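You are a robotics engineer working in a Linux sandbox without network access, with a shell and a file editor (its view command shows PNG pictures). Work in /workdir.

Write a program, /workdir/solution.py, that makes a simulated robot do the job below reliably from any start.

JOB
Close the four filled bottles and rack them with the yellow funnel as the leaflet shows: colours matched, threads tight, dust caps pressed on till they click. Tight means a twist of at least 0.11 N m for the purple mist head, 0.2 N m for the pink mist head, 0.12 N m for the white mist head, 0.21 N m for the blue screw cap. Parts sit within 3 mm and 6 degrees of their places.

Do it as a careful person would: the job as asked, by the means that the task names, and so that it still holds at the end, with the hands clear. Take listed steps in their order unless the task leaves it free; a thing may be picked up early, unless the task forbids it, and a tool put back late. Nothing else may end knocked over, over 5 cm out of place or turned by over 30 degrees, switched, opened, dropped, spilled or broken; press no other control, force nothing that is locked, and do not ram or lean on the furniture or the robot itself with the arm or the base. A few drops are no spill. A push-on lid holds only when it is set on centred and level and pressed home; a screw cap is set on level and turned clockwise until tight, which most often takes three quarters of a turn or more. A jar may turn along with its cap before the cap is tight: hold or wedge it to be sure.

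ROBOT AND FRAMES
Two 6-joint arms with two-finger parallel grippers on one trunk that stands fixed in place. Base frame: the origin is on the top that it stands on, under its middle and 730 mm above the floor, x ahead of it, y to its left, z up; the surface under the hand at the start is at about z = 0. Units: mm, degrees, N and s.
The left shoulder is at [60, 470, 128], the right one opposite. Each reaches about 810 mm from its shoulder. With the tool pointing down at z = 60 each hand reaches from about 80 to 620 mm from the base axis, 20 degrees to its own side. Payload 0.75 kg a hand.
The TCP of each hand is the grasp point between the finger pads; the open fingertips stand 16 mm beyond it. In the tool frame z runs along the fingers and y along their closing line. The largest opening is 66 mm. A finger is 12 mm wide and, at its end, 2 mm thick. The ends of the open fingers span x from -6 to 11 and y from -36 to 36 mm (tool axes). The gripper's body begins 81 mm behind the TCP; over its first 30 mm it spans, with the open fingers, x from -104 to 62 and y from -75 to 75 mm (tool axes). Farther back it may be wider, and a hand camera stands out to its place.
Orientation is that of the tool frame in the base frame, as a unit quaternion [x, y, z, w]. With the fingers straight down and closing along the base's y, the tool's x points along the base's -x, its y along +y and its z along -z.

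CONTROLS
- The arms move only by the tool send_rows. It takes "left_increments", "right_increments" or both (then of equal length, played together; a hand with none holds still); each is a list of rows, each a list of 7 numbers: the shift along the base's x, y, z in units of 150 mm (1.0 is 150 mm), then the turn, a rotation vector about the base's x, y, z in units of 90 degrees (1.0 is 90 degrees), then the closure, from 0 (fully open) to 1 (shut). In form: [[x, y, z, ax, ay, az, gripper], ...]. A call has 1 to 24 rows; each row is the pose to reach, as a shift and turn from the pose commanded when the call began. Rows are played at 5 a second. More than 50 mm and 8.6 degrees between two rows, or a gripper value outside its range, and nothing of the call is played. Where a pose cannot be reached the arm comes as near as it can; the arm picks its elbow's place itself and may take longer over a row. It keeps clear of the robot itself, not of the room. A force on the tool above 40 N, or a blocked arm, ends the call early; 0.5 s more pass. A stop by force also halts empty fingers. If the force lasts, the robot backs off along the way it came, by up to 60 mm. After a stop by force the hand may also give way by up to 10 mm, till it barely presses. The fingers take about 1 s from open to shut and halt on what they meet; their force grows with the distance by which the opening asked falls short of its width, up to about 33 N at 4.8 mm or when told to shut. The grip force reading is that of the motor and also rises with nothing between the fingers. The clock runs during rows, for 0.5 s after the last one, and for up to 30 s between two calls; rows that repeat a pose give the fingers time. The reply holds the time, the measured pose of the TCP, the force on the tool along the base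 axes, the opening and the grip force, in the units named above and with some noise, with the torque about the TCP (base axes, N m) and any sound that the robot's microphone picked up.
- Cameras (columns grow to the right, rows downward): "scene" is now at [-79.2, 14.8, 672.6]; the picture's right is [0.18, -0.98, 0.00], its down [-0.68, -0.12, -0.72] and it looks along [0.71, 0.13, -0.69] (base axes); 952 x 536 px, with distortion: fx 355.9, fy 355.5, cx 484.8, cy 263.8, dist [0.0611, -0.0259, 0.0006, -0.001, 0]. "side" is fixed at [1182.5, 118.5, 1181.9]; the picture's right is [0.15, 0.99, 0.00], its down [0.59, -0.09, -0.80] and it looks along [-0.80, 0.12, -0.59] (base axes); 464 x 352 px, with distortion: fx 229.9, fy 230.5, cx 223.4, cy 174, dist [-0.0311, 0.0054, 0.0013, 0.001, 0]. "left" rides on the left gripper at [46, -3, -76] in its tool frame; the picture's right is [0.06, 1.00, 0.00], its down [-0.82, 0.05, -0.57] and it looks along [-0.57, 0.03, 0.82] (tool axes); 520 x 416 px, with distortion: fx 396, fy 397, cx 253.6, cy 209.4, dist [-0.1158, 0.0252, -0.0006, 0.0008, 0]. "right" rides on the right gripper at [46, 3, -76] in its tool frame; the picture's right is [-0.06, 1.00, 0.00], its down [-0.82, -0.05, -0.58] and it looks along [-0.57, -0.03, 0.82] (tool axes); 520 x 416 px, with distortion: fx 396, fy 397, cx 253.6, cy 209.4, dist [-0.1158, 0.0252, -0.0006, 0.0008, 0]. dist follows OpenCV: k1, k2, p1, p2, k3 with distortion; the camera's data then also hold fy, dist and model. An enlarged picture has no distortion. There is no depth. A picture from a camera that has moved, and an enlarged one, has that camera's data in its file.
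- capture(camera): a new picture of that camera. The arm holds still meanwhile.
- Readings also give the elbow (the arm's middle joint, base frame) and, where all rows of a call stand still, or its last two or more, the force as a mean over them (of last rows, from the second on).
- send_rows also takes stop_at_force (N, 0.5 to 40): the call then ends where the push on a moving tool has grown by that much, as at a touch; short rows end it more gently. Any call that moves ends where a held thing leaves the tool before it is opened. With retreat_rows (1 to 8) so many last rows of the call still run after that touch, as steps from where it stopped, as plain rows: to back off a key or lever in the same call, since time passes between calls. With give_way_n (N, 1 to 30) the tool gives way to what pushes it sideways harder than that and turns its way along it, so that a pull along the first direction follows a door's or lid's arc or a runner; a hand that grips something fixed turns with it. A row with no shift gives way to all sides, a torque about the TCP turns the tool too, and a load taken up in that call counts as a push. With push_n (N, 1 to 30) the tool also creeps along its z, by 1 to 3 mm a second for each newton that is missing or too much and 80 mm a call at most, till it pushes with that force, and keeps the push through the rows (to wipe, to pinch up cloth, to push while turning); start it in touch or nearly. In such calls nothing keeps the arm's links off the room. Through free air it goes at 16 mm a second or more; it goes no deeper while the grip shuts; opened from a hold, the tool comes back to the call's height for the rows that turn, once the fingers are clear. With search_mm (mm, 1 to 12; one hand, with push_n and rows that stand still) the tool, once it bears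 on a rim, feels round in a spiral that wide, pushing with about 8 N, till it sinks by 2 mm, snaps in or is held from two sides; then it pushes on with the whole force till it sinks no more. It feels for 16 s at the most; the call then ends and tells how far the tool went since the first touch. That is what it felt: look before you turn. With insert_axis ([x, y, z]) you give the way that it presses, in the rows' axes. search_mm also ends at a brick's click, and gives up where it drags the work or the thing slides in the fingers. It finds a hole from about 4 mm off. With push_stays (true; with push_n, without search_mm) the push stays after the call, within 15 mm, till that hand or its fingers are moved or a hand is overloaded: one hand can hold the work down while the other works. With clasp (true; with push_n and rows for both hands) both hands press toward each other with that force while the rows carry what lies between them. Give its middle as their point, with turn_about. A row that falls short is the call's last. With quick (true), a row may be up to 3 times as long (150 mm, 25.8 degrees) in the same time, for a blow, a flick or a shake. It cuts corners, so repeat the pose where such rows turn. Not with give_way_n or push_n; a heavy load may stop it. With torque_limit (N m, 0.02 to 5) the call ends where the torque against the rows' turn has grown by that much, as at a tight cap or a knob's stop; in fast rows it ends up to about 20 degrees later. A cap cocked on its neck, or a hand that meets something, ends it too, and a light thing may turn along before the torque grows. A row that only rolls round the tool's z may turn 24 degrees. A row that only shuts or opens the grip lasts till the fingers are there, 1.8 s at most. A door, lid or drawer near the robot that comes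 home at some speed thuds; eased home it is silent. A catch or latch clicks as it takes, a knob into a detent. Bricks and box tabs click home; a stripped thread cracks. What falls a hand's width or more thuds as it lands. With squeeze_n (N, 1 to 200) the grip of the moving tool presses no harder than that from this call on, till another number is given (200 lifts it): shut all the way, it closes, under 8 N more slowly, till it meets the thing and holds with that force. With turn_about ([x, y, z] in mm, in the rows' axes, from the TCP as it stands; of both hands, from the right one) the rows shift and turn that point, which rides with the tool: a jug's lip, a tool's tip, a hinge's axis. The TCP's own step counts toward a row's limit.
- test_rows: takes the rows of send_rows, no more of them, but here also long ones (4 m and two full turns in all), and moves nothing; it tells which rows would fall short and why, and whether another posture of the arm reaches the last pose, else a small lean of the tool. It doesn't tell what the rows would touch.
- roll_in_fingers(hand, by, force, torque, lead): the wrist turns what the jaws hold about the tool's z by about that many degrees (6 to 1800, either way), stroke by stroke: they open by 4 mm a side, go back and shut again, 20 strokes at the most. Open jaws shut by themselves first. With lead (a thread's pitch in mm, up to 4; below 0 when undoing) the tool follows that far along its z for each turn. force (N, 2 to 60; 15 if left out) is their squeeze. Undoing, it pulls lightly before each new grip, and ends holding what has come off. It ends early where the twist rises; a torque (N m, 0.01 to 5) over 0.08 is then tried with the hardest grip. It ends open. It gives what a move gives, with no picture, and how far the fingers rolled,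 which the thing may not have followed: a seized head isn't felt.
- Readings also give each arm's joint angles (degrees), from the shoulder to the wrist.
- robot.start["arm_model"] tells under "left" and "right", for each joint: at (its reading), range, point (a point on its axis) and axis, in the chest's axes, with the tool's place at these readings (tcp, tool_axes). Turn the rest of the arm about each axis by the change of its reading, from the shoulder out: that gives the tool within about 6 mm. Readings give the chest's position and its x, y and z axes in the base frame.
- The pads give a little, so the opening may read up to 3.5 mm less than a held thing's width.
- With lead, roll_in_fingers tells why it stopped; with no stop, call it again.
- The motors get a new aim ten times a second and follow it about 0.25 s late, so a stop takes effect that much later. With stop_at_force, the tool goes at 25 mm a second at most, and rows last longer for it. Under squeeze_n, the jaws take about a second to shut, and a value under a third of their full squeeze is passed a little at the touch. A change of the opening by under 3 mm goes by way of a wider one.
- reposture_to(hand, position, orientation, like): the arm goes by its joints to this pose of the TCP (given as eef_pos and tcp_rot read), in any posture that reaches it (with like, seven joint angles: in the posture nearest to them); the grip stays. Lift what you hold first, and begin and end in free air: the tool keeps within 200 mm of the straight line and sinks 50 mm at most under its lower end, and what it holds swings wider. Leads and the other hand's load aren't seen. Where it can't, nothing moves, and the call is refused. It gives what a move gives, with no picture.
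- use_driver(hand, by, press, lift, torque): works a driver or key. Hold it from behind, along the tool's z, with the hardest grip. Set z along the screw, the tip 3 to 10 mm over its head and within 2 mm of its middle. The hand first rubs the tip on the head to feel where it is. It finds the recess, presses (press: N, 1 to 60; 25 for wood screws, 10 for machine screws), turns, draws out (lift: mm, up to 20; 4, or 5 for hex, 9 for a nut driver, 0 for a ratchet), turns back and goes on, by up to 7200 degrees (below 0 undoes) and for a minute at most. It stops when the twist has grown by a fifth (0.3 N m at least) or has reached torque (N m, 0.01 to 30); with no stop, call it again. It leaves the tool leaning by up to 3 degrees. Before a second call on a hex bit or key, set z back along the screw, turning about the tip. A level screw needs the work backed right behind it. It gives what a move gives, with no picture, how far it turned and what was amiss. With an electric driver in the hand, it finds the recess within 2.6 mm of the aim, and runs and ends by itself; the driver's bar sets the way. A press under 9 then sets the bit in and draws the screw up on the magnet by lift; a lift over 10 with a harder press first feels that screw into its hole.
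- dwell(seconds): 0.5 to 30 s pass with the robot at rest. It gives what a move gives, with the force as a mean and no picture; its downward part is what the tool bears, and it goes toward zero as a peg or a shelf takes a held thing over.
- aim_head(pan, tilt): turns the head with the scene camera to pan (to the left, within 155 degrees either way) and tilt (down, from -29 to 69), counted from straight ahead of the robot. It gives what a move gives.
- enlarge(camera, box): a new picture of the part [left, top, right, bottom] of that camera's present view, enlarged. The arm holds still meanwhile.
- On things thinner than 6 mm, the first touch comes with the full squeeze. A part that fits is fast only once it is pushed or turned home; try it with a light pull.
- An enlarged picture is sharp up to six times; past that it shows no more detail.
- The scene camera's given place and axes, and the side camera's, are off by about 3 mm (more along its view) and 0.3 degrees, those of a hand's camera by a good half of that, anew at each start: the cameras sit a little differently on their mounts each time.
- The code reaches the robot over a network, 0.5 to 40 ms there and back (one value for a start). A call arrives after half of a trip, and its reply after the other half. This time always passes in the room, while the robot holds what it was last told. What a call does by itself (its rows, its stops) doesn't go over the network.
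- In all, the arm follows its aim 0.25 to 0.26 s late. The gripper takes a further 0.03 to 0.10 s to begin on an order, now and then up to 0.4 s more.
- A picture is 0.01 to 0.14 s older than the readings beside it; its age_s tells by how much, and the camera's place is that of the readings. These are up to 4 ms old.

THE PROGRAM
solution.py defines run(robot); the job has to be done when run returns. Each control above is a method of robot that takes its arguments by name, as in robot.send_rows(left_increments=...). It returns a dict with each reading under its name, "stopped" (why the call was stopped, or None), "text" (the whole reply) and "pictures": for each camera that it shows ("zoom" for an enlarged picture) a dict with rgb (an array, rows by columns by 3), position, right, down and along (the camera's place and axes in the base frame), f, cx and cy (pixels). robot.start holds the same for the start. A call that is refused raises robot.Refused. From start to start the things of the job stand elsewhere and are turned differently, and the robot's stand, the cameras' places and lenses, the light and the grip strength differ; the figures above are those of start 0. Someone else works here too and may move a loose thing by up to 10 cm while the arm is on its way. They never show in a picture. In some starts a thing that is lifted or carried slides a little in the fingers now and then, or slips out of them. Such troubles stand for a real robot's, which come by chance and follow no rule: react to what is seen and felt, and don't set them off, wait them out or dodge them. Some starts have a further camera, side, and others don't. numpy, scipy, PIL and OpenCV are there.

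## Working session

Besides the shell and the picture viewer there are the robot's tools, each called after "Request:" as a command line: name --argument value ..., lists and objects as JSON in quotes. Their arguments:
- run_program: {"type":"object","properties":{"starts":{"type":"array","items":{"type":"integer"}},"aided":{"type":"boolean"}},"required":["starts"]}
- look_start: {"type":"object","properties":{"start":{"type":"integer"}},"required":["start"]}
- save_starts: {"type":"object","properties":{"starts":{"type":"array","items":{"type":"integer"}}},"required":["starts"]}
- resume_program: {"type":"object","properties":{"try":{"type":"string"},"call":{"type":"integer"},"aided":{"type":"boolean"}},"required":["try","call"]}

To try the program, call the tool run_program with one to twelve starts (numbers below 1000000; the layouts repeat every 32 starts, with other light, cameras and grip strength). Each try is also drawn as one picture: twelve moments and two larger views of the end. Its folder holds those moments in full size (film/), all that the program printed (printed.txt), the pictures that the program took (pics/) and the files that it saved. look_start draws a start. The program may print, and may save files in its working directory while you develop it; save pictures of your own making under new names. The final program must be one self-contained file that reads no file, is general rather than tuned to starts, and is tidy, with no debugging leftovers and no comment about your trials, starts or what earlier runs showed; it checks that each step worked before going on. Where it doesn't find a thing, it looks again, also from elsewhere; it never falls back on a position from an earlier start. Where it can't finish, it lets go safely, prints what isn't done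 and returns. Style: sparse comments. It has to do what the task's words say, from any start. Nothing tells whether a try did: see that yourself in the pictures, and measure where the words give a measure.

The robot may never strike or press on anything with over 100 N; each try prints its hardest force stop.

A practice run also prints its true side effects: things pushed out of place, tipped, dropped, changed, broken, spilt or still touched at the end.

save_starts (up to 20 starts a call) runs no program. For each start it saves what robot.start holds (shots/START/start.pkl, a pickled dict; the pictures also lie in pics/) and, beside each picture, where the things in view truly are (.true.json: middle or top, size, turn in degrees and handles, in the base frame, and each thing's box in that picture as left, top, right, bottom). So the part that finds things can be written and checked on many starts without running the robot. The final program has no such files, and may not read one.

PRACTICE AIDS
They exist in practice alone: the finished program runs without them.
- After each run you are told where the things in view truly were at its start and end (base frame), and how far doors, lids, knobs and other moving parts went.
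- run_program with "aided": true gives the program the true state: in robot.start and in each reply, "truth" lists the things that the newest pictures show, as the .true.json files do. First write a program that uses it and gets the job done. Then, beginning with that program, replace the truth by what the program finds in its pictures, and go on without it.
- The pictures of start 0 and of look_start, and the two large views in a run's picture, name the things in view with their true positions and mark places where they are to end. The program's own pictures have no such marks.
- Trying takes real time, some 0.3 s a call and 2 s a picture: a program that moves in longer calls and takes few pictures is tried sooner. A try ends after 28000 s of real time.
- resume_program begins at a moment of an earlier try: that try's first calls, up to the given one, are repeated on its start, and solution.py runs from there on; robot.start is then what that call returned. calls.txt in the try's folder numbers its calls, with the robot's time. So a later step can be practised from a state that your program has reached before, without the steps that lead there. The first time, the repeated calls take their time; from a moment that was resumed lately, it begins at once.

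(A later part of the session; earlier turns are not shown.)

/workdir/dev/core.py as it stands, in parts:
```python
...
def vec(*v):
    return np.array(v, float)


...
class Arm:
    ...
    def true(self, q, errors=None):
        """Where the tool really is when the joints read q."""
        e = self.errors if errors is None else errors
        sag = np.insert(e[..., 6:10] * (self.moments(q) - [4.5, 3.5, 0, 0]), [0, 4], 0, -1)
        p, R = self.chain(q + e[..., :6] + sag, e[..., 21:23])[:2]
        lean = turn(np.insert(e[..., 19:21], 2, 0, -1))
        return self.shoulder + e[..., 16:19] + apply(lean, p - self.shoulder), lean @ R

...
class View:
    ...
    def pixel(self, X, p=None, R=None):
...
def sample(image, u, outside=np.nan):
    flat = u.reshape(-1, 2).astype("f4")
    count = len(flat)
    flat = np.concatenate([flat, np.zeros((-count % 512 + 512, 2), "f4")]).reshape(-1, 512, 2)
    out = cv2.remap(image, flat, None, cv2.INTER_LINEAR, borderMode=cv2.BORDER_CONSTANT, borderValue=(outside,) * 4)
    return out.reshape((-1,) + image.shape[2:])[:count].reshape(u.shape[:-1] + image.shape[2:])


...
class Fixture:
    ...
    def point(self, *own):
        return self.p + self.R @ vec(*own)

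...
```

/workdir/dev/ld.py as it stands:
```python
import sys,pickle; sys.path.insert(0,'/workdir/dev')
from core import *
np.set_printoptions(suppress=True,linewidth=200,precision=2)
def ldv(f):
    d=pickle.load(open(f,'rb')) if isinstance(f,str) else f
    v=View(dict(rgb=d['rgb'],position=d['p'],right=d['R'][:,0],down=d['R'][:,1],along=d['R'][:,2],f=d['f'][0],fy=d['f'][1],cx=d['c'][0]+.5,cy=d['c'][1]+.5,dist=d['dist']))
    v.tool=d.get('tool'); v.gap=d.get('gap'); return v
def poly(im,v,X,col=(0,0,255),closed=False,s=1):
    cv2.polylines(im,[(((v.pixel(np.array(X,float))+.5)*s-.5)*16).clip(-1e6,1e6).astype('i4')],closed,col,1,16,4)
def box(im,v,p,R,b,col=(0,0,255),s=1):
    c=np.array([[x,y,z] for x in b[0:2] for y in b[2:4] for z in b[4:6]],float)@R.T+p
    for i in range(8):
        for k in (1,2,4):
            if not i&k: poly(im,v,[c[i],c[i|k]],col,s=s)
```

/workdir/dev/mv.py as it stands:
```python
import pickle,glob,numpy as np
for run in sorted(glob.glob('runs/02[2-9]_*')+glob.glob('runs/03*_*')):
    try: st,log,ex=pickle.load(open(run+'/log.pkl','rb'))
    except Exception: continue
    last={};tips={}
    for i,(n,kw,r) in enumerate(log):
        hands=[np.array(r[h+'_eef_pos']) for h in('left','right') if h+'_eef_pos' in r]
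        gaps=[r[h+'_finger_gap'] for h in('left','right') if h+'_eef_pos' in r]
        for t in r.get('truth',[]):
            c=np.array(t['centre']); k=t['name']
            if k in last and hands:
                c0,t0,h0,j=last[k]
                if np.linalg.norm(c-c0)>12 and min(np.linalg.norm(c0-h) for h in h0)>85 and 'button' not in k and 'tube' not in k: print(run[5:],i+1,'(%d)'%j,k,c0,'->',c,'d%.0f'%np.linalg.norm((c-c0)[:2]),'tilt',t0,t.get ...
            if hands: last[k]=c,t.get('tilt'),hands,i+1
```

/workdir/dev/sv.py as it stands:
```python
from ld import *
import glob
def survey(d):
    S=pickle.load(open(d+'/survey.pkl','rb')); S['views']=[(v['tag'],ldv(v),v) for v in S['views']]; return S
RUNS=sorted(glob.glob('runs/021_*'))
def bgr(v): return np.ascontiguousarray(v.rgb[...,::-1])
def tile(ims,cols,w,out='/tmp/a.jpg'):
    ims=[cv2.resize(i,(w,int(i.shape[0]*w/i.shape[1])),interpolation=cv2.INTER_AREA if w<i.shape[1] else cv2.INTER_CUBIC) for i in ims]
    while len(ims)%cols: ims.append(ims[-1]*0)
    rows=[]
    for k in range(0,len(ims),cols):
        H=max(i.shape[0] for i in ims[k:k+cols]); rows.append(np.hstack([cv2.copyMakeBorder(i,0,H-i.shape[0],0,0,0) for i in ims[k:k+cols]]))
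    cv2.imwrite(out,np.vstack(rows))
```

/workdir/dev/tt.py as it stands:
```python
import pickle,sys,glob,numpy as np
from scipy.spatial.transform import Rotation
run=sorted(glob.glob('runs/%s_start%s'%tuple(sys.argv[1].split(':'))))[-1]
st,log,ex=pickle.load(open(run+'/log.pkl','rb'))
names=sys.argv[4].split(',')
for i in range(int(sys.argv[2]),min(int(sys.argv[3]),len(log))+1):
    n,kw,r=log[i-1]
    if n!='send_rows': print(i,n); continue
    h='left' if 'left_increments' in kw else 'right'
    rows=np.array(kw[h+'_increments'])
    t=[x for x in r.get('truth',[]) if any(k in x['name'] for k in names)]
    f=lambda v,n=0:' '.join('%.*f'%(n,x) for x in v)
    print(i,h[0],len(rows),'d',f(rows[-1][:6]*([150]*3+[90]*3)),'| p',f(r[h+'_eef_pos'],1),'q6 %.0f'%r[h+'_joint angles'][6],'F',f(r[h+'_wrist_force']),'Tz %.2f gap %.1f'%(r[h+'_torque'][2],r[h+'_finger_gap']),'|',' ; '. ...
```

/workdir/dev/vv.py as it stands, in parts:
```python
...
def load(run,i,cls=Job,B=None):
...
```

```bash
cd /workdir && sed -n 148,162p runs/030_start247/out.txt | cut -c1-200; echo; sed -n 36,48p runs/030_start247/out.txt | cut -c1-200; echo; sed -n 3,26p runs/030_start234/out.txt | cut -c1-200; echo; sed -n 3,30p runs/030_start165/out.txt | cut -c1-200; ./py dev/mv.py | grep ^030
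```

```text
384|594 DONE blue screw cap [-1 -1 -0] t0 y-130
384|594 PICK purple dust cap [276 -145 -0] [0.0 0.0 1.0] right tilt -20 low 7.0 skew 0 cost 25 w1721
388|602   fit v101 0.77*0.92 moved [-0.1 0.1 0.1] e[-0 0 -0] t0/0
393|610   shut gap 18.1 F[2 2 1]
395|612   grip v102 0.50*0.91 gap 18.1 dmid [0.2 0.0 -0.2] daxis 0.4 e[-0 0 -0] t0/0
395|612 RECOVER no clear way for the right hand
400|619   grip v104 0.40*0.96 gap 18.1 dmid [0.0 0.0 0.0] daxis 0.1 e[0 0 -0] t0/1
402|623   lower from [-0.3 -0.9 3.3] to [1.1 -0.1 0.0] F [-1 -2 -2]
404|626 PICK pink dust cap [497 -384 -0] [0.0 0.0 1.0] right tilt 0 low 7.0 skew 0 cost 15 w1793
408|633   fit v106 0.74*0.88 moved [0.1 -0.6 0.0] e[-1 -1 -0] t0/0
413|641   shut gap 18.5 F[4 1 1]
415|643   grip v107 0.61*0.87 gap 18.5 dmid [-0.1 0.1 -0.1] daxis 0.2 e[-1 -1 -1] t0/0
419|648   grip v109 0.48*0.95 gap 18.5 dmid [0.1 0.0 -0.1] daxis 0.1 e[-0 1 0] t0/0
419|648   host moved [0.0 0.9 0.0] e[-0 1 -0] t0/0
426|658   lower from [-1.2 0.1 16.9] to [-0.7 0.2 2.5] F [1 -0 -2]

130|221   lower from [0.5 -0.3 14.5] to [0.0 -0.3 0.9] F [-0 1 -1]
134|224   fit v39 0.18*0.53 moved [1.5 -0.2 0.1] e[2 -1 0] t0/0
134|224 DONE refill bottle [-1 1 0] t0 y-9
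134|224 PICK yellow funnel [494 -269 -1] [0.0 0.0 1.0] right tilt 0 low 48.0 skew 0 cost 13 w673
139|234   fit v41 0.02*0.05 moved [4.0 -3.1 0.0] e[33 107 13] t0/69
139|234 RECOVER the yellow funnel is not where it should be
140|237  find yellow funnel merit 0.55 v41
144|245  found yellow funnel 0.49 e[-1 -1 1] t69/69 v43
144|245 PICK yellow funnel [470 -407 6] [-0.2 0.9 0.4] right tilt -60 low 48.0 skew 0 cost 75 w721
148|252   fit v45 0.69*0.77 moved [1.4 -0.4 0.3] e[0 -1 1] t69/69
156|263   shut gap 48.6 F[3 0 1]
158|264   grip v46 0.61*0.69 gap 48.6 dmid [0.1 -0.1 0.2] daxis 0.5 e[-0 -2 1] t69/69
164|273   grip v48 0.61*0.74 gap 48.6 dmid [0.0 0.1 0.0] daxis 0.4 e[0 -1 0] t1/1

28|66   fit v12 0.82*0.97 moved [-0.4 0.0 0.2] e[0 0 -0] t89/89
29|66  ends white dust cap v13 keep [-1.0 0.0 0.0] [0.42 -0.28 0.09 -1.00] e[0 0 -0] t89/89
29|66 ASIDE white dust cap to [326 -285 17] [-0.7 0.7 0.0]
29|66 PICK white dust cap [276 -148 9] [-1.0 0.0 0.0] right tilt -100 low 6.0 skew 0 cost 54 w296
33|104   fit v15 0.78*0.94 moved [0.6 0.1 0.3] e[1 1 -0] t89/89
38|112   shut gap 18.3 F[2 2 0]
40|114   grip v16 0.56*0.93 gap 18.3 dmid [-0.2 0.2 -0.2] daxis 0.2 e[1 0 0] t90/90
44|118   grip v18 0.63*0.82 gap 18.3 dmid [0.1 -0.1 -0.4] daxis 0.1 e[1 1 0] t90/90
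47|123   lower from [-0.4 -0.8 3.9] to [0.7 -0.2 1.4] F [-5 -2 3]
50|125   fit v19 0.74*0.69 moved [0.9 0.1 0.1] e[1 0 -1] t90/89
52|129   fit v20 0.69*0.72 moved [0.2 0.6 0.1] e[1 1 -1] t90/89
53|129  ends white dust cap v21 keep [-0.7 0.7 0.0] [0.14 -0.28 0.05 1.00] e[1 1 -1] t90/89
53|129 ASIDE white dust cap to [318 -277 8] [0.0 0.0 1.0]
53|129 PICK white dust cap [327 -284 17] [-0.7 0.7 0.0] right tilt 50 low 6.0 skew 0 cost 96 w443
57|141   fit v23 0.02*0.07 moved [4.0 -0.3 0.2] e[-51 -65 -1] t90/90
57|141 RECOVER the white dust cap is not where it should be
58|144  find white dust cap merit 0.62 v23
63|155  found white dust cap 0.54 e[1 1 -0] t90/90 v25
65|159   fit v26 0.83*0.97 moved [-0.5 0.2 0.0] e[0 1 -0] t90/90
66|159  ends white dust cap v27 keep [-1.0 -0.2 0.0] [0.03 -0.19 0.05 1.00] e[0 1 -0] t90/90
66|159 ASIDE white dust cap to [317 -157 8] [0.0 0.0 1.0]
66|159 PICK white dust cap [385 -208 18] [-1.0 -0.2 0.0] right tilt 40 low 6.0 skew 0 cost 88 w508
70|169   fit v29 0.78*0.92 moved [0.9 0.9 -0.2] e[1 2 -1] t92/90
78|180   shut gap 18.4 F[-0 -1 0]

28|67   fit v12 0.83*1.00 moved [0.1 -0.8 0.0] e[0 -0 -1] t89/90
29|67  ends pink dust cap v13 FLIP [1.0 0.0 0.0] [-0.31 0.28 0.12 1.00] e[0 -0 -1] t91/90
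29|67 ASIDE pink dust cap to [332 -260 18] [-1.0 0.0 0.0]
29|67 PICK pink dust cap [441 -263 9] [1.0 0.0 0.0] right tilt 60 low 6.0 skew 0 cost 68 w223
33|89   fit v15 0.81*0.90 moved [-1.1 0.4 0.3] e[-1 -0 -1] t91/90
39|97   shut gap 18.4 F[-1 -0 -1]
41|99   grip v16 0.53*1.00 gap 18.4 dmid [0.1 -0.1 0.2] daxis 0.0 e[-2 0 -0] t91/90
46|109   grip v18 0.58*0.85 gap 18.4 dmid [-0.1 0.2 -0.1] daxis 0.7 e[1 0 -1] t91/89
50|114   lower from [-1.2 0.2 3.1] to [0.1 0.0 1.1] F [1 -2 -1]
53|117   fit v19 0.80*0.85 moved [-1.2 -1.0 0.0] e[-0 -0 -1] t90/90
55|123   fit v20 0.82*0.96 moved [0.1 -0.1 0.0] e[0 -0 -0] t90/90
56|123  ends pink dust cap v21 keep [-1.0 0.0 0.0] [0.19 -0.14 0.07 1.00] e[0 -0 -0] t90/90
56|123 ASIDE pink dust cap to [321 -260 8] [0.0 0.0 1.0]
56|123 PICK pink dust cap [331 -261 18] [-1.0 0.0 0.0] right tilt 50 low 6.0 skew 0 cost 90 w364
60|133   fit v23 0.02*0.20 moved [9.5 5.5 0.3] e[-6 -21 -0] t90/90
60|133 RECOVER the pink dust cap is not where it should be
61|136  find pink dust cap merit 0.67 v23
64|142  found pink dust cap 0.59 e[-0 0 -1] t90/90 v24
66|145   fit v25 0.82*1.00 moved [-0.2 0.2 0.1] e[-0 0 -1] t90/90
67|145  ends pink dust cap v26 keep [-0.9 -0.3 0.0] [0.23 -0.22 0.08 1.00] e[-0 0 -1] t90/90
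67|145 ASIDE pink dust cap to [321 -240 8] [0.0 0.0 1.0]
67|145 PICK pink dust cap [346 -231 17] [-0.9 -0.3 0.0] right tilt 50 low 6.0 skew 0 cost 82 w416
71|154   fit v28 0.80*0.89 moved [0.6 0.1 0.1] e[0 0 -0] t91/90
75|161   shut gap 18.2 F[1 -1 -0]
77|163   grip v29 0.66*0.83 gap 18.2 dmid [-0.5 -0.2 -0.4] daxis 0.3 e[1 0 -0] t91/91
82|171   grip v31 0.52*0.91 gap 18.2 dmid [0.2 0.1 -0.2] daxis 0.2 e[-0 0 -0] t0/1
85|175   lower from [-0.8 0.2 3.0] to [2.0 0.9 -0.6] F [-2 1 1]
88|178   fit v32 0.72*0.95 moved [2.6 1.4 0.0] e[1 0 0] t0/0
030_start165 58 (57) pink dust cap [ 319. -261.   18.] -> [ 335. -235.   18.] d31 tilt 90 90 hand before 93 after 60
030_start233 429 (428) blue screw cap [217.   1. 145.] -> [216. -13. 143.] d14 tilt 7 0 hand before 147 after 147
030_start234 55 (54) white dust cap [ 320. -280.   18.] -> [ 376. -214.   18.] d87 tilt 89 90 hand before 86 after 56
030_start247 137 (136) yellow funnel [ 493. -260.   30.] -> [ 475. -371.   16.] d112 tilt 0 69 hand before 442 after 78
```

```bash
cd /workdir && ./py dev/tt.py 030:165 50 62 "pink d"; ./py dev/tt.py 030:234 50 58 "white d"; cat > /tmp/c1.py <<'E'
import pickle,numpy as np
for run,i in (('030_start165',58),('030_start234',55)):
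    st,log,ex=pickle.load(open('runs/%s/log.pkl'%run,'rb'))
    n,kw,r=log[i-1]; p0=np.array([x for x in log[:i-1] if 'right_eef_pos' in x[2]][-1][2]['right_eef_pos'])
    print(np.round(p0+np.array(kw['right_increments'])[:,:3]*150))
E
./py /tmp/c1.py; ./py dev/mv.py | grep -v ^030 | tail -20
```

```text
50 r 3 d 1 -1 -4 -0 -0 -0 | p 310.3 -259.5 29.5 q6 96 F 1 -2 -1 Tz 0.10 gap 18.4 | pin 319 -260 19 t88 y-112.0 
51 r 1 d 0 0 0 0 0 0 | p 310.8 -259.5 29.7 q6 96 F 2 2 0 Tz -0.09 gap 31.9 | pin 319 -261 18 t90 y90.0 
52 r 6 d -22 2 39 0 -0 -0 | p 289.7 -257.3 67.3 q6 91 F 0 3 -1 Tz -0.04 gap 31.9 | pin 319 -261 18 t90 y90.0 
53 capture
54 r 24 d 13 -1 102 -73 12 148 | p 302.8 -257.0 167.9 q6 -98 F -0 0 -2 Tz -0.01 gap 31.9 | pin 319 -261 18 t90 y90.0 
55 capture
56 enlarge
57 r 13 d -0 -7 -66 46 -20 -82 | p 303.5 -263.7 110.1 q6 22 F -0 2 4 Tz -0.14 gap 31.9 | pin 319 -261 18 t90 y90.0 
58 r 12 d -25 1 -43 51 -5 -53 | p 276.4 -266.1 60.1 q6 117 F 1 -0 -1 Tz 0.07 gap 31.9 | pin 335 -235 18 t90 y-71.0 
59 enlarge
60 capture
61 r 6 d -30 -1 34 -0 0 0 | p 246.7 -266.4 93.8 q6 111 F 0 0 -4 Tz 0.14 gap 31.9 | pin 335 -235 18 t90 y-71.0 
62 r 13 d 51 10 84 -61 10 74 | p 296.1 -254.6 180.3 q6 -16 F -4 -6 -4 Tz 0.07 gap 31.9 | pin 335 -235 18 t90 y-71.0 
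50 capture
51 r 14 d -11 -0 94 -7 -33 73 | p 315.9 -294.0 165.4 q6 -171 F 2 2 1 Tz 0.01 gap 32.2 | whi 320 -280 18 t89 y-135.0 
52 capture
53 enlarge
54 r 18 d -9 12 -66 33 -7 -131 | p 306.3 -284.4 102.7 q6 -10 F -4 -6 -1 Tz 0.08 gap 32.2 | whi 320 -280 18 t89 y-135.0 
55 r 18 d -3 19 -31 41 -52 -101 | p 303.9 -263.9 69.2 q6 133 F -0 1 -1 Tz -0.04 gap 32.2 | whi 376 -214 18 t90 y101.0 
56 enlarge
57 capture
58 r 6 d -22 18 35 0 0 -0 | p 281.4 -247.4 103.9 q6 131 F 0 1 -1 Tz -0.09 gap 32.2 | whi 376 -214 18 t90 y101.0 
[[ 302. -264.  105.]
 [ 300. -264.  100.]
 [ 298. -264.   95.]
 [ 296. -264.   90.]
 [ 293. -264.   85.]
 [ 290. -264.   80.]
 [ 286. -264.   75.]
 [ 282. -264.   69.]
 [ 278. -264.   64.]
 [ 276. -264.   61.]
 [ 276. -264.   61.]
 [ 278. -263.   67.]]
[[ 306. -284.  100.]
 [ 306. -283.   97.]
 [ 305. -282.   95.]
 [ 305. -281.   92.]
 [ 305. -280.   90.]
 [ 305. -279.   87.]
 [ 305. -278.   85.]
 [ 305. -276.   83.]
 [ 304. -275.   81.]
 [ 304. -274.   79.]
 [ 304. -272.   77.]
 [ 304. -270.   75.]
 [ 304. -269.   73.]
 [ 304. -267.   71.]
 [ 303. -265.   70.]
 [ 303. -264.   69.]
 [ 303. -264.   69.]
 [ 303. -265.   72.]]
024_start75 451 (448) refill bottle [285. -15.  45.] -> [347. -72.  35.] d84 tilt 109 90 hand before 166 after 208
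024_start75 451 (448) blue screw cap [329.  28.  24.] -> [382. -17.  35.] d70 tilt 109 90 hand before 211 after 249
024_start75 494 (493) purple-banded bottle [213. -90.  54.] -> [197. -90.  54.] d16 tilt 0 0 hand before 212 after 200
024_start75 494 (493) purple mist head [213. -90.  69.] -> [197. -90.  69.] d16 tilt 0 0 hand before 211 after 201
024_start75 524 (491) bottle rack [ 210. -140.   16.] -> [ 194. -140.   16.] d16 tilt 0 0 hand before 225 after 191
024_start78 467 (465) yellow funnel [ 214. -229.   40.] -> [ 250. -217.   40.] d38 tilt 0 0 hand before 112 after 281
024_start78 467 (465) purple-banded bottle [214. -40.  54.] -> [239. -28.  54.] d28 tilt 0 0 hand before 151 after 243
024_start78 467 (465) pink-banded bottle [ 214. -102.   54.] -> [242. -90.  54.] d30 tilt 0 0 hand before 104 after 237
024_start78 467 (465) refill bottle [214.  34.  78.] -> [236.  47.  78.] d26 tilt 0 0 hand before 210 after 256
024_start78 467 (465) purple mist head [214. -40.  69.] -> [239. -28.  69.] d28 tilt 0 0 hand before 144 after 234
024_start78 467 (465) pink mist head [ 214. -102.   69.] -> [242. -90.  69.] d30 tilt 0 0 hand before 93 after 229
024_start78 467 (465) bottle rack [210. -90.  16.] -> [238. -78.  16.] d30 tilt 0 0 hand before 142 after 265
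024_start78 471 (467) white-banded bottle [ 476. -111.   20.] -> [497. -97.  19.] d25 tilt 92 91 hand before 193 after 179
024_start78 471 (417) pink dust cap [ 454. -157.   11.] -> [ 532. -121.   12.] d86 tilt 0 8 hand before 202 after 190
024_start78 473 (472) white mist head [545. -65.  50.] -> [512. -26.  10.] d51 tilt 154 90 hand before 159 after 159
027_start136 371 (370) blue screw cap [ 465. -366.    8.] -> [ 479. -427.    8.] d63 tilt 0 0 hand before 130 after 59
027_start76 55 (52) purple dust cap [ 321. -269.   18.] -> [ 325. -188.   18.] d81 tilt 90 90 hand before 156 after 56
028_start164 138 (137) yellow funnel [ 476. -172.   30.] -> [531. -86.  16.] d102 tilt 0 69 hand before 279 after 78
028_start165 446 (445) pink dust cap [ 319. -260.   19.] -> [ 399. -252.   19.] d80 tilt 0 2 hand before 198 after 57
028_start165 449 (446) pink dust cap [ 399. -252.   19.] -> [ 411. -251.   19.] d12 tilt 2 0 hand before 97 after 130
```

```bash
cd /workdir && cat src/20_view.py; sed -n 120,230p src/25_parts.py
```

```text
# ---------------------------------------------------------------- pictures and landmarks

class View:
    """A picture with its camera's pose; R has the columns right, down and along."""

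    def __init__(self, picture):
        self.rgb = np.asarray(picture["rgb"])
        self.p = np.array(picture["position"], float)
        self.R = Rotation.from_matrix(np.array([picture["right"], picture["down"], picture["along"]]).T).as_matrix()
        self.f = vec(picture["f"], picture.get("fy", picture["f"]))
        self.c = vec(picture["cx"], picture["cy"]) - 0.5
        self.dist = np.array(picture.get("dist", np.zeros(5)), float)
        self.size = vec(*self.rgb.shape[1::-1])
        self.soft = cv2.GaussianBlur(self.rgb.astype("f4"), (0, 0), 0.7)
        self.grey = self.soft.mean(2)
        self.blocked = np.zeros(self.rgb.shape[:2], "f4")
        self.tones = self.colour = self.paints = None

    def pixel(self, X, p=None, R=None):
        Y = (X - (self.p if p is None else p)) @ (self.R if R is None else R)
        x, y = np.moveaxis(np.clip(Y[..., :2] / np.maximum(Y[..., 2:], 1), -1.6, 1.6), -1, 0)
        k1, k2, p1, p2 = self.dist[:4]
        r = x * x + y * y
        k = 1 + k1 * r + k2 * r * r
        return np.stack([x * k + 2 * p1 * x * y + p2 * (r + 2 * x * x),
                         y * k + p1 * (r + 2 * y * y) + 2 * p2 * x * y], -1) * self.f + self.c

    def ray(self, u):
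        K = np.array([[self.f[0], 0, self.c[0]], [0, self.f[1], self.c[1]], [0, 0, 1]])
        x = cv2.undistortPoints(np.reshape(u, (-1, 1, 2)).astype(float), K, self.dist)[:, 0]
        return unit(np.c_[x, np.ones(len(x))] @ self.R.T).reshape(np.shape(u)[:-1] + (3,))

    def at_height(self, u, z):
        d = self.ray(u)
        return self.p + d * ((z - self.p[2]) / np.minimum(d[..., 2], -1e-3))[..., None]

    def sees(self, u):
        return sample(self.blocked, u, 1.0) < 0.01

    def scale(self, X):
        """Pixels to the millimetre at these points."""
        return self.f[0] / np.maximum((X - self.p) @ self.R[:, 2], 10)

    def paint(self, colour):
        """For each pixel and each paint of a part of this colour, how alike they look."""
        if colour != self.colour:
            own, liquid = likeness(self.tones, colour), likeness(self.tones, "liquid")
            self.colour, self.paints = colour, np.dstack([0 * own, own, liquid]).astype("f4")
        return self.paints

    def block(self, points):
        cv2.fillConvexPoly(self.blocked, cv2.convexHull(self.pixel(points).reshape(-1, 2).astype("i4")), 1.0)


def ramp(x, zero, one):
    return np.clip((x - zero) / (one - zero), 0, 1)


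def likeness(tones, colour):
    light, red, blue = cv2.split(tones)
    if colour == "purple":
        return ramp(np.minimum(red, blue), 0.1, 0.3)
    if colour == "pink":
        return ramp(red + 0.9 * blue, 0.11, 0.19) * ramp(blue, 0.2, 0.08) * ramp(light, -1.4, -1)
    if colour == "blue":
        return ramp(blue, 0.12, 0.35) * ramp(red, 0, -0.12)
    if colour == "yellow":
        return ramp(blue, -0.5, -1)
    if colour == "green":
        return ramp(red, -0.08, -0.25) * ramp(blue, 0.25, 0.1)
    if colour == "label":
        return np.maximum(likeness(tones, "green"), likeness(tones, "liquid"))
    if colour == "liquid":
        return (ramp(blue + 0.8 * red, -0.06, -0.14) * ramp(blue, -0.7, -0.5) * ramp(red, -0.12, -0.04)
                * ramp(light, -1.1, -0.8))
    warm = np.maximum(ramp(red - blue, 0.025, 0.06), ramp(light, 0.25, 0.4))
    return warm * ramp(np.abs(red), 0.115, 0.08) * ramp(np.abs(blue), 0.2, 0.15) * ramp(light, -0.9, -0.5)


def sample(image, u, outside=np.nan):
    flat = u.reshape(-1, 2).astype("f4")
    count = len(flat)
    flat = np.concatenate([flat, np.zeros((-count % 512 + 512, 2), "f4")]).reshape(-1, 512, 2)
    out = cv2.remap(image, flat, None, cv2.INTER_LINEAR, borderMode=cv2.BORDER_CONSTANT, borderValue=(outside,) * 4)
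    return out.reshape((-1,) + image.shape[2:])[:count].reshape(u.shape[:-1] + image.shape[2:])


def outline(x0, x1, y0, y1, z, step=5, bright=1):
    """Edge samples of a level rectangle: point, direction to the bright side, direction along."""
    out = []
    for x in np.arange(x0 + step / 2, x1, step):
        out += [((x, y0, z), (0, bright, 0), (1, 0, 0)), ((x, y1, z), (0, -bright, 0), (1, 0, 0))]
    for y in np.arange(y0 + step / 2, y1, step):
        out += [((x0, y, z), (bright, 0, 0), (0, 1, 0)), ((x1, y, z), (-bright, 0, 0), (0, 1, 0))]
    return np.array(out, float)


def hole(x, y, z, radius):
    out = about(2, np.linspace(0, 2 * np.pi, int(radius) + 8, endpoint=False))
    return np.stack([out[:, :, 0] * radius + (x, y, z), out[:, :, 0], out[:, :, 1]], 1)


class Fixture:
    """A rigid landmark that stands on the table: its edges and boxes in its own frame."""

    def __init__(self, edges, boxes, lean=0.0):
        self.own_edges = np.concatenate(edges)
        self.lean = about(1, lean)
        self.boxes = [(vec(*b[::2]), vec(*b[1::2])) for b in boxes]
        self.place(np.zeros(3))

    def place(self, pose):
        self.pose = pose
        self.p, self.R = vec(pose[0], pose[1], 0), about(2, pose[2]) @ self.lean
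        self.edges = self.own_edges @ self.R.T
        self.edges[:, 0] += self.p

    def point(self, *own):
        return self.p + self.R @ vec(*own)

    def own(self, X):
        return (X - self.p) @ self.R

    def bounds(self):
        corners = vec(*[c for box in self.boxes for c in itertools.product(*zip(*box))]) @ self.R.T + self.p
        return corners.min(0), corners.max(0)

    def distance(self, X):
        X = self.own(X)
        gaps = [np.maximum(lo - X, X - hi) for lo, hi in self.boxes]
        return np.min([norm(np.maximum(g, 0)) + np.minimum(g.max(-1), 0) for g in gaps], 0)

    def hides(self, X, eye, margin=0.0):
        X = self.own(X)
        X, d = np.moveaxis(X, -1, 0).copy(), np.moveaxis(self.own(eye) - X + 1e-9, -1, 0).copy()
        hidden = np.zeros(X.shape[1:], bool)
        for lo, hi in self.boxes:
            enter, leave = 0, 1
            for k in range(3):
                a, b = (lo[k] - margin - X[k]) / d[k], (hi[k] + margin - X[k]) / d[k]
                enter, leave = np.maximum(enter, np.minimum(a, b)), np.minimum(leave, np.maximum(a, b))
            hidden |= enter < leave
        return hidden


RACK_HOLES = {"label": (125, 27.5), "purple": (50, 16.6), "pink": (-12, 16.6), "white": (-78, 19.7),
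              "yellow": (-140, 6.5)}
STAND_HOLES = 0, -55, -110, -175


def make_rack():
    labels = [outline(-36, -24, y - 15, y + 15, 32, 4, -1) for y in (50, -12, -78)]
    holes = [hole(4, y, 31.3, radius + 0.6) for y, radius in RACK_HOLES.values()]
    return Fixture([outline(-40, 40, -165, 165, 32)] + labels + holes, [(-40, 40, -165, 165, 0, 32)])


def make_board():
    edges = [outline(-74.5, 74.5, -219.7, 219.7, 7.4, 6), outline(22, 58, -210, 30, 93.8)]
    return Fixture(edges, [(-75, 75, -220, 220, 0, 8), (22, 58, -210, 30, 82, 94),
                           (22, 58, 22, 30, 0, 82), (22, 58, -210, -202, 0, 82)])


def make_leaflet():
    return Fixture([outline(0, 300, -210, 210, 0, 12)], [(0, 300, -210, 210, -12, 0)], rad(-61))


def edge_normals(view, edges, p=None, R=None):
    X, bright, along = edges[:, 0], edges[:, 1], edges[:, 2]
    u = view.pixel(X, p, R)
    n = unit((view.pixel(X + along, p, R) - u)[:, ::-1] * (1, -1))
    return u, n * np.sign(np.sum((view.pixel(X + bright, p, R) - u) * n, 1))[:, None]


def peak(slope, steps, reach, cap, favour=1.0):
    """Offset and height of the best peak in each row of slope."""
    slope = np.nan_to_num(slope, nan=1e6)
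    is_peak = (slope[:, 1:-1] >= slope[:, 2:]) & (slope[:, 1:-1] > slope[:, :-2]) & (slope[:, 1:-1] < 1e5)
    worth = (np.minimum(slope, cap) * favour)[:, 1:-1] * np.exp(-0.5 * (steps[1:-1] / reach) ** 2)
    i = np.argmax(np.where(is_peak, worth, -1), 1) + 1
    rows = np.arange(len(slope))
    a, b, c = slope[rows, i - 1], slope[rows, i], slope[rows, i + 1]
    shift = np.clip(0.5 * (a - c) / np.minimum(a - 2 * b + c, -1e-6), -1, 1)
    return steps[i] + shift * (steps[1] - steps[0]), np.where(is_peak[rows, i - 1], b, 0)


def edge_offsets(view, u, n, reach):
    steps = np.arange(-reach - 1, reach + 1.01, 0.5)
    profile = sample(view.grey, u[:, None] + n[:, None] * steps[:, None])
    level = np.nan_to_num(profile, nan=255).mean(1, keepdims=True) + 20
    offset, height = peak((profile[:, 2:] - profile[:, :-2]) / level, steps[1:-1], reach, 0.2)
    return offset, (height > 0.025) & view.sees(u + n * offset[:, None])


def robust_step(J, offset, scale, prior, pull, noise):
    step = np.zeros(J.shape[1])
    for _ in range(6):
        miss = offset - J @ step
        JW = J.T / (1 + (miss / scale) ** 2) ** 2 / noise ** 2
        step = np.linalg.solve(JW @ J + prior, JW @ offset + prior @ pull)
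    return step, JW @ J, miss


def gradients(grey, blur):
    soft = cv2.GaussianBlur(np.log(grey + 25), (0, 0), blur)
    return np.dstack([cv2.Sobel(soft, cv2.CV_32F, 1, 0), cv2.Sobel(soft, cv2.CV_32F, 0, 1)]) / 8


def edge_support(slope, u, n):
    return np.clip(np.sum(sample(slope, u, 0) * n, -1), -0.02, 0.04)


def best_apart(scores, places, apart, count):
    """Indices of the best scores whose places lie some way from each other."""
    scores, chosen = np.array(scores, float), []
    while len(chosen) < count and np.isfinite(scores.max()):
        chosen.append(scores.argmax())
        scores[norm(places - places[chosen[-1]]) < apart] = -np.inf
    return chosen


def likely_turns(view, edges):
    """Turns of the camera, up to some degrees, that lay the edges well on the picture."""
    slope = gradients(view.grey, 2.5) * (1 - view.blocked[..., None])
    u, n = edge_normals(view, edges)
    near = np.flatnonzero((u > -80).all(1) & (u < view.size + 80).all(1))[::3]
    pan = np.arange(-12, 12.1, 0.75)
    turns = rad(list(itertools.product(pan, pan, np.arange(-10, 10.1, 2))))
    R = view.R @ turn(turns)
    support = edge_support(slope, view.pixel(edges[near, 0], None, R), n[near]) @ (edges[near, 2, :2] ** 2)
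    return R[best_apart(np.sqrt(support.clip(0)).sum(1), turns * (1, 1, 0.4), rad(2), 8)]


def locate_camera(view, edges, doubt, reaches):
    """Moves the view's camera till the edges fit. Gives the information gained, how many edges fit,
    how many should, and the share of the expected information that they give in the worst direction."""
    prior, start_p, start_R = np.linalg.inv(doubt), view.expected[0], view.expected[1]
    for reach in reaches:
        u, n = edge_normals(view, edges)
        offset, good = edge_offsets(view, u, n, reach)
        steps = np.diag([0.1] * 3 + [1e-3] * 3)
        shifted = view.pixel(edges[:, 0], view.p + steps[:, None, :3], turn(steps[:, 3:]) @ view.R)
        J = np.sum((shifted - u) * n, 2).T / np.diag(steps)
        pull = np.r_[start_p - view.p, turn_of(start_R @ view.R.T)]
        step, information, miss = robust_step(J[good], offset[good], reach / 4, prior, pull, 1.0)
        view.p, view.R = view.p + step[:3], turn(step[3:]) @ view.R
    fitting, seen = J[good][np.abs(miss) < 0.7], J[view.sees(u)]
    share = eigh(fitting.T @ fitting + prior, seen.T @ seen + prior, eigvals_only=True)[0]
    return information, len(fitting), len(seen), share


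def search_fixture(view, fixture, xs, ys):
    """Likely poses of a fixture from its edges, anywhere on a grid of places."""
    slope = gradients(view.grey, 2)
    places = vec(*itertools.product(xs, ys, [0]))
    poses, scores = [], []
    for yaw in rad(np.arange(-21, 21.1, 3)):
        fixture.place(vec(0, 0, yaw))
        edges = fixture.edges[::max(1, len(fixture.edges) // 50) | 1]
        X = places[:, None] + edges[:, 0]
        u = view.pixel(X)
        n = unit(view.pixel(X + edges[:, 1]) - u)
        scores.append(np.sqrt((edge_support(slope, u, n) @ edges[:, 2, 1::-1] ** 2).clip(0)).sum(1))
        poses.append(places + UP * yaw)
    poses = np.concatenate(poses)
    return poses[best_apart(np.concatenate(scores), poses[:, :2], 20, 4)]


def fit_fixtures(view, fixtures, reaches, camera_doubt, hidden=lambda X: False):
    """Refines the fixtures' poses and the camera together; gives the share of each one's edges that fit."""
    sizes = np.r_[vec(3, 3, 3, *rad([0.3] * 3)) * camera_doubt, [20, 20, 0.2] * len(fixtures)]
    owner = np.concatenate([[k] * len(f.edges) for k, f in enumerate(fixtures)])
    shown = ~np.asarray(hidden(np.concatenate([f.edges[:, 0] for f in fixtures])))
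    moved = np.zeros(len(sizes))
    for reach in reaches:
        edges = np.concatenate([f.edges for f in fixtures])
        X = edges[:, 0]
        u, n = edge_normals(view, edges)
        offset, good = edge_offsets(view, u, n, reach)
        good &= shown
        columns = [view.pixel(X, view.p + e[:3], turn(e[3:]) @ view.R) for e in np.diag(sizes[:6] * 0.01)]
        for k, f in enumerate(fixtures):
            for shift in (0.2, 0, 0), (0, 0.2, 0), np.cross(UP, X - f.p) * 0.002:
                columns.append(view.pixel(X + (owner == k)[:, None] * shift))
        J = np.sum((np.array(columns) - u) * n, 2).T / (sizes * 0.01)
        step, _, miss = robust_step(J[good], offset[good], reach / 4, np.diag(sizes ** -2.0), -moved, 1.0)
        moved += step
        view.p, view.R = view.p + step[:3], turn(step[3:6]) @ view.R
        for k, f in enumerate(fixtures):
            f.place(f.pose + step[6 + 3 * k:9 + 3 * k])
    return [np.sum((np.abs(miss) < 0.8) & (owner[good] == k)) / len(f.edges) for k, f in enumerate(fixtures)]


        self.colour = name.split()[0].split("-")[0].replace("refill", "label")
        self.merit, self.ends_known = 0.0, False
        self.turned, self.fast = 0.0, False
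        self.failed, self.margin = [], 1.0

    def moved(self, p, axis):
        return Part(self.name, self.shape, p, axis)

    def at(self, height):
        return self.p + self.axis * height

    def middle(self):
        return self.at(self.shape.middle)

    def distance(self, X):
        X = X - self.p
        along = X @ self.axis
        out = np.sqrt(np.maximum(np.sum(X * X, -1) - along ** 2, 0))
        gaps = [(out - r, np.maximum(z0 - along, along - z1)) for r, z0, z1 in self.shape.stack]
        return np.min([np.hypot(np.maximum(a, 0), np.maximum(b, 0)) + np.minimum(np.maximum(a, b), 0)
                       for a, b in gaps], 0)

    def hides(self, X, eye, margin=0.0):
        R = frame(self.axis)
        x, y, z = np.moveaxis((X - self.p) @ R, -1, 0)
        dx, dy, dz = np.moveaxis((eye - X) @ R + 1e-9, -1, 0)
        nearest = -(x * dx + y * dy) / (dx * dx + dy * dy)
        hidden = np.zeros(x.shape, bool)
        for r, z0, z1 in self.shape.stack:
            a, b = ((z0 - margin - z) / dz).clip(0, 1), ((z1 + margin - z) / dz).clip(0, 1)
            t = np.clip(nearest, np.minimum(a, b), np.maximum(a, b))
            hidden |= (a != b) & (np.hypot(x + dx * t, y + dy * t) < r + margin)
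        return hidden

    def bounds(self):
        ends = np.array([self.p, self.at(self.shape.height)])
        return ends.min(0) - self.shape.radius, ends.max(0) + self.shape.radius


def post(x, y, radius, height):
    return Part("post", Shape([(radius, 0, height)]), vec(x, y, 0))


# Cross-sections of a finger along the tool's z: from x, to x, thickness.
FINGER = vec((16, -6, 6, 2.5), (0, -11, 10, 7), (-20, -18, 14, 14), (-45, -27, 20, 24), (-62, -27, 20, 27),
             (-80, -18, 18, 30))
# Balls that cover the gripper's body and cameras: x, y, z, radius.
PALM = vec(*[(x, y, -89, 13) for x in (-13, 10) for y in np.linspace(-63, 63, 9)], (-83, 0, -114, 30),
           (-48, 0, -125, 22), (48, 0, -82, 16), (0, 0, -125, 36), (0, 0, -160, 36), (0, 0, -200, 38))
TIP_POINTS = 36


def finger_points(gap):
    out = []
    for z in 16, 8, -1, -10, -20, -32, -45, -62, -78:
        x0, x1, thick = (np.interp(-z, -FINGER[:, 0], FINGER[:, k]) for k in (1, 2, 3))
        out += [(x, side * (gap / 2 + y), z) for x in (x0, (x0 + x1) / 2, x1) for y in (0, thick) for side in (-1, 1)]
    return vec(*out)


def arm_balls(arm, q, gap):
    """Centres and radii of balls that cover an arm, fingers first."""
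    own = np.vstack([finger_points(gap), PALM[:, :3]])
    p, R = arm.true(q)
    wrist = p - R[..., 2] * arm.hand
    elbow = arm.chain(q + arm.errors[:6])[2]
    k = np.linspace(0.14, 1, 7)[:, None]
    links = [wrist[..., None, :] + (elbow - wrist)[..., None, :] * k,
             elbow[..., None, :] + (arm.shoulder - elbow)[..., None, :] * k[:4]]
    radii = np.r_[np.zeros(len(own) - len(PALM)), PALM[:, 3], 34, 32, 32, 32, 36, 42, 46, [42] * 4]
    return np.concatenate([p[..., None, :] + own @ flip(R)] + links, -2), radii


def arm_room(X):
    """How clear the balls of an arm are of its own forearm and of the table's ends."""
    camera = (norm(X[..., -17, None, :] - X[..., -11:-7, :]).min(-1) - 52) * 3
    return np.minimum(camera, 640 - np.abs(X[..., 1]).max(-1))


class Balls:
    def __init__(self, centres, radii):
        self.centres, self.radii = centres, radii
        self.tree = cKDTree(centres)

    def bounds(self):
        return self.centres.min(0) - 45, self.centres.max(0) + 45

    def distance(self, X):
        gaps, nearest = self.tree.query(X, 6, distance_upper_bound=140)
        return (gaps - np.r_[self.radii, 0][nearest]).min(-1)


def clearance(X, radii, obstacles, most=30.0, table=True):
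    """Least distance, up to 'most', from each set of balls to the obstacles and the table."""
    flat = X.reshape(-1, 3)
    radii = np.broadcast_to(radii, X.shape[:-1]).reshape(-1)
    gap = np.minimum(flat[:, 2] - radii, most) if table else np.full(len(flat), most)
    x, y, z = np.ascontiguousarray(flat.T)
    reach = radii + most
    for obstacle in obstacles:
        lo, hi = obstacle.bounds()
        near = np.flatnonzero((z - reach < hi[2]) & (y - reach < hi[1]) & (y + reach > lo[1]))
        near = near[(x[near] - reach[near] < hi[0]) & (x[near] + reach[near] > lo[0])]
        if len(near):
            gap[near] = np.minimum(gap[near], obstacle.distance(flat[near]) - radii[near])
    return gap.reshape(X.shape[:-1]).min(-1)
```

```bash
cd /workdir; ls shots | wc -l; ls shots | sort -n | tr '\n' ' '; cat dev/ed.py
```

```text
32
0 1 2 3 4 5 6 7 8 9 10 11 12 13 14 15 16 17 18 19 20 21 22 23 24 25 26 27 28 29 30 31 def sub(p,*pairs):
    p='/workdir/'+p; s=open(p).read()
    for a,b in pairs:
        assert s.count(a)==1,(p,a,s.count(a))
        s=s.replace(a,b)
    open(p,'w').write(s)
def between(p,a,b,new):
    p='/workdir/'+p; s=open(p).read(); assert s.count(a)==1,(p,a,s.count(a)); i=s.index(a); j=s.index(b,i+1) if b else len(s)
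    open(p,'w').write(s[:i]+new+s[j:])
```

```bash
cd /workdir && ls shots/0 shots/0/pics; cat > /tmp/c2.py <<'E'
import cv2,json,glob,numpy as np
ims=[]
for s in range(32):
    f=[x for x in glob.glob('shots/%d/pics/*scene.png'%s)][0]
    im=cv2.imread(f); t=json.load(open(f.replace('.png','.true.json')))
    t=t if isinstance(t,list) else t.get('things',t)
    b=[x for x in t if x['name']=='bottle rack']
    if not b: ims.append(np.zeros((120,250,3),'u1')); continue
    l,tp,r,bt=[v for k,v in b[0].items() if 'box' in k][0]
    c=im[max(0,int(tp)-5):int(bt)+5,max(0,int(l)-5):int(r)+5]
    ims.append(cv2.resize(c,(250,120)))
ims+=[np.zeros((120,250,3),'u1')]*4
cv2.imwrite('/tmp/a.jpg',np.vstack([np.hstack(ims[i:i+6]) for i in range(0,36,6)]))
E
./py /tmp/c2.py
```

```text
shots/0:
pics
start.pkl

shots/0/pics:
000_left.json
000_left.png
000_left.true.json
000_right.json
000_right.png
000_right.true.json
000_scene.json
000_scene.png
000_scene.true.json
000_side.json
000_side.png
000_side.true.json
```

View /tmp/a.jpg

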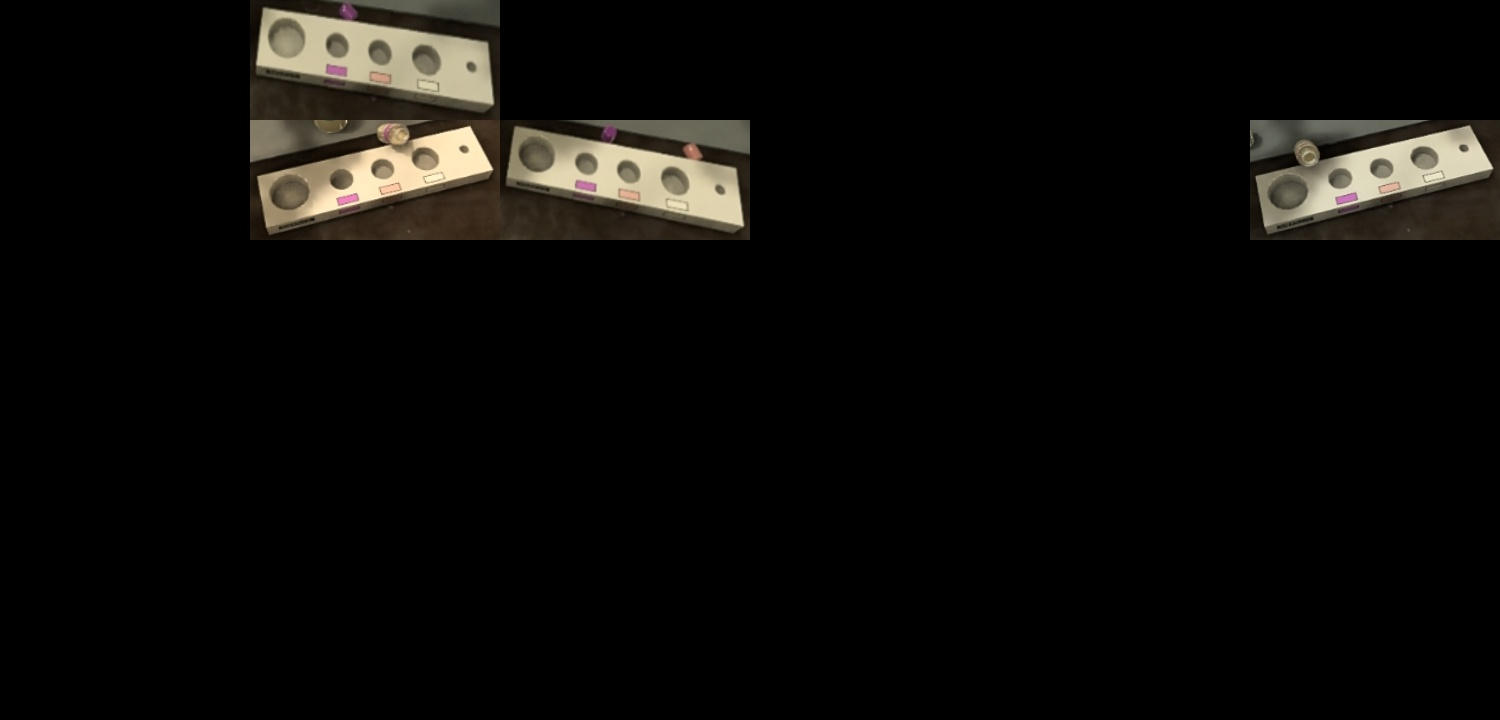

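```bash
cd /workdir && cat > /tmp/c2.py <<'E'
import sys; sys.path.insert(0,'/workdir/dev')
from vv import *
seen={}
for run in sorted(glob.glob('runs/02[2-9]_*')+glob.glob('runs/03*_*'),reverse=True):
    L=int(run.split('start')[1])%32
    if L in seen or not os.path.exists(run+'/v/001.pkl') or not os.path.exists(run+'/log.pkl'): continue
    try: d=pickle.load(open(run+'/v/002.pkl','rb')); B,v=load(run,2)
    except Exception as e: print(run,e); continue
    X=vec(*[[B.rack.point(x,y,32) for y in np.linspace(170,-170,300)] for x in np.linspace(45,-45,80)])
    im=sample(bgr(v),v.pixel(X),0).copy(); cv2.putText(im,str(L),(3,12),0,.45,(0,255,255),1); seen[L]=im
print(sorted(set(range(32))-set(seen)))
ims=[seen[k] for k in sorted(seen)]; ims+=[ims[0]*0]*(-len(ims)%5)
cv2.imwrite('/tmp/a.jpg',np.vstack([np.hstack(ims[i:i+5]) for i in range(0,len(ims),5)]))
E
./py /tmp/c2.py
```

```text
[21, 24, 25, 28, 29, 30]
```

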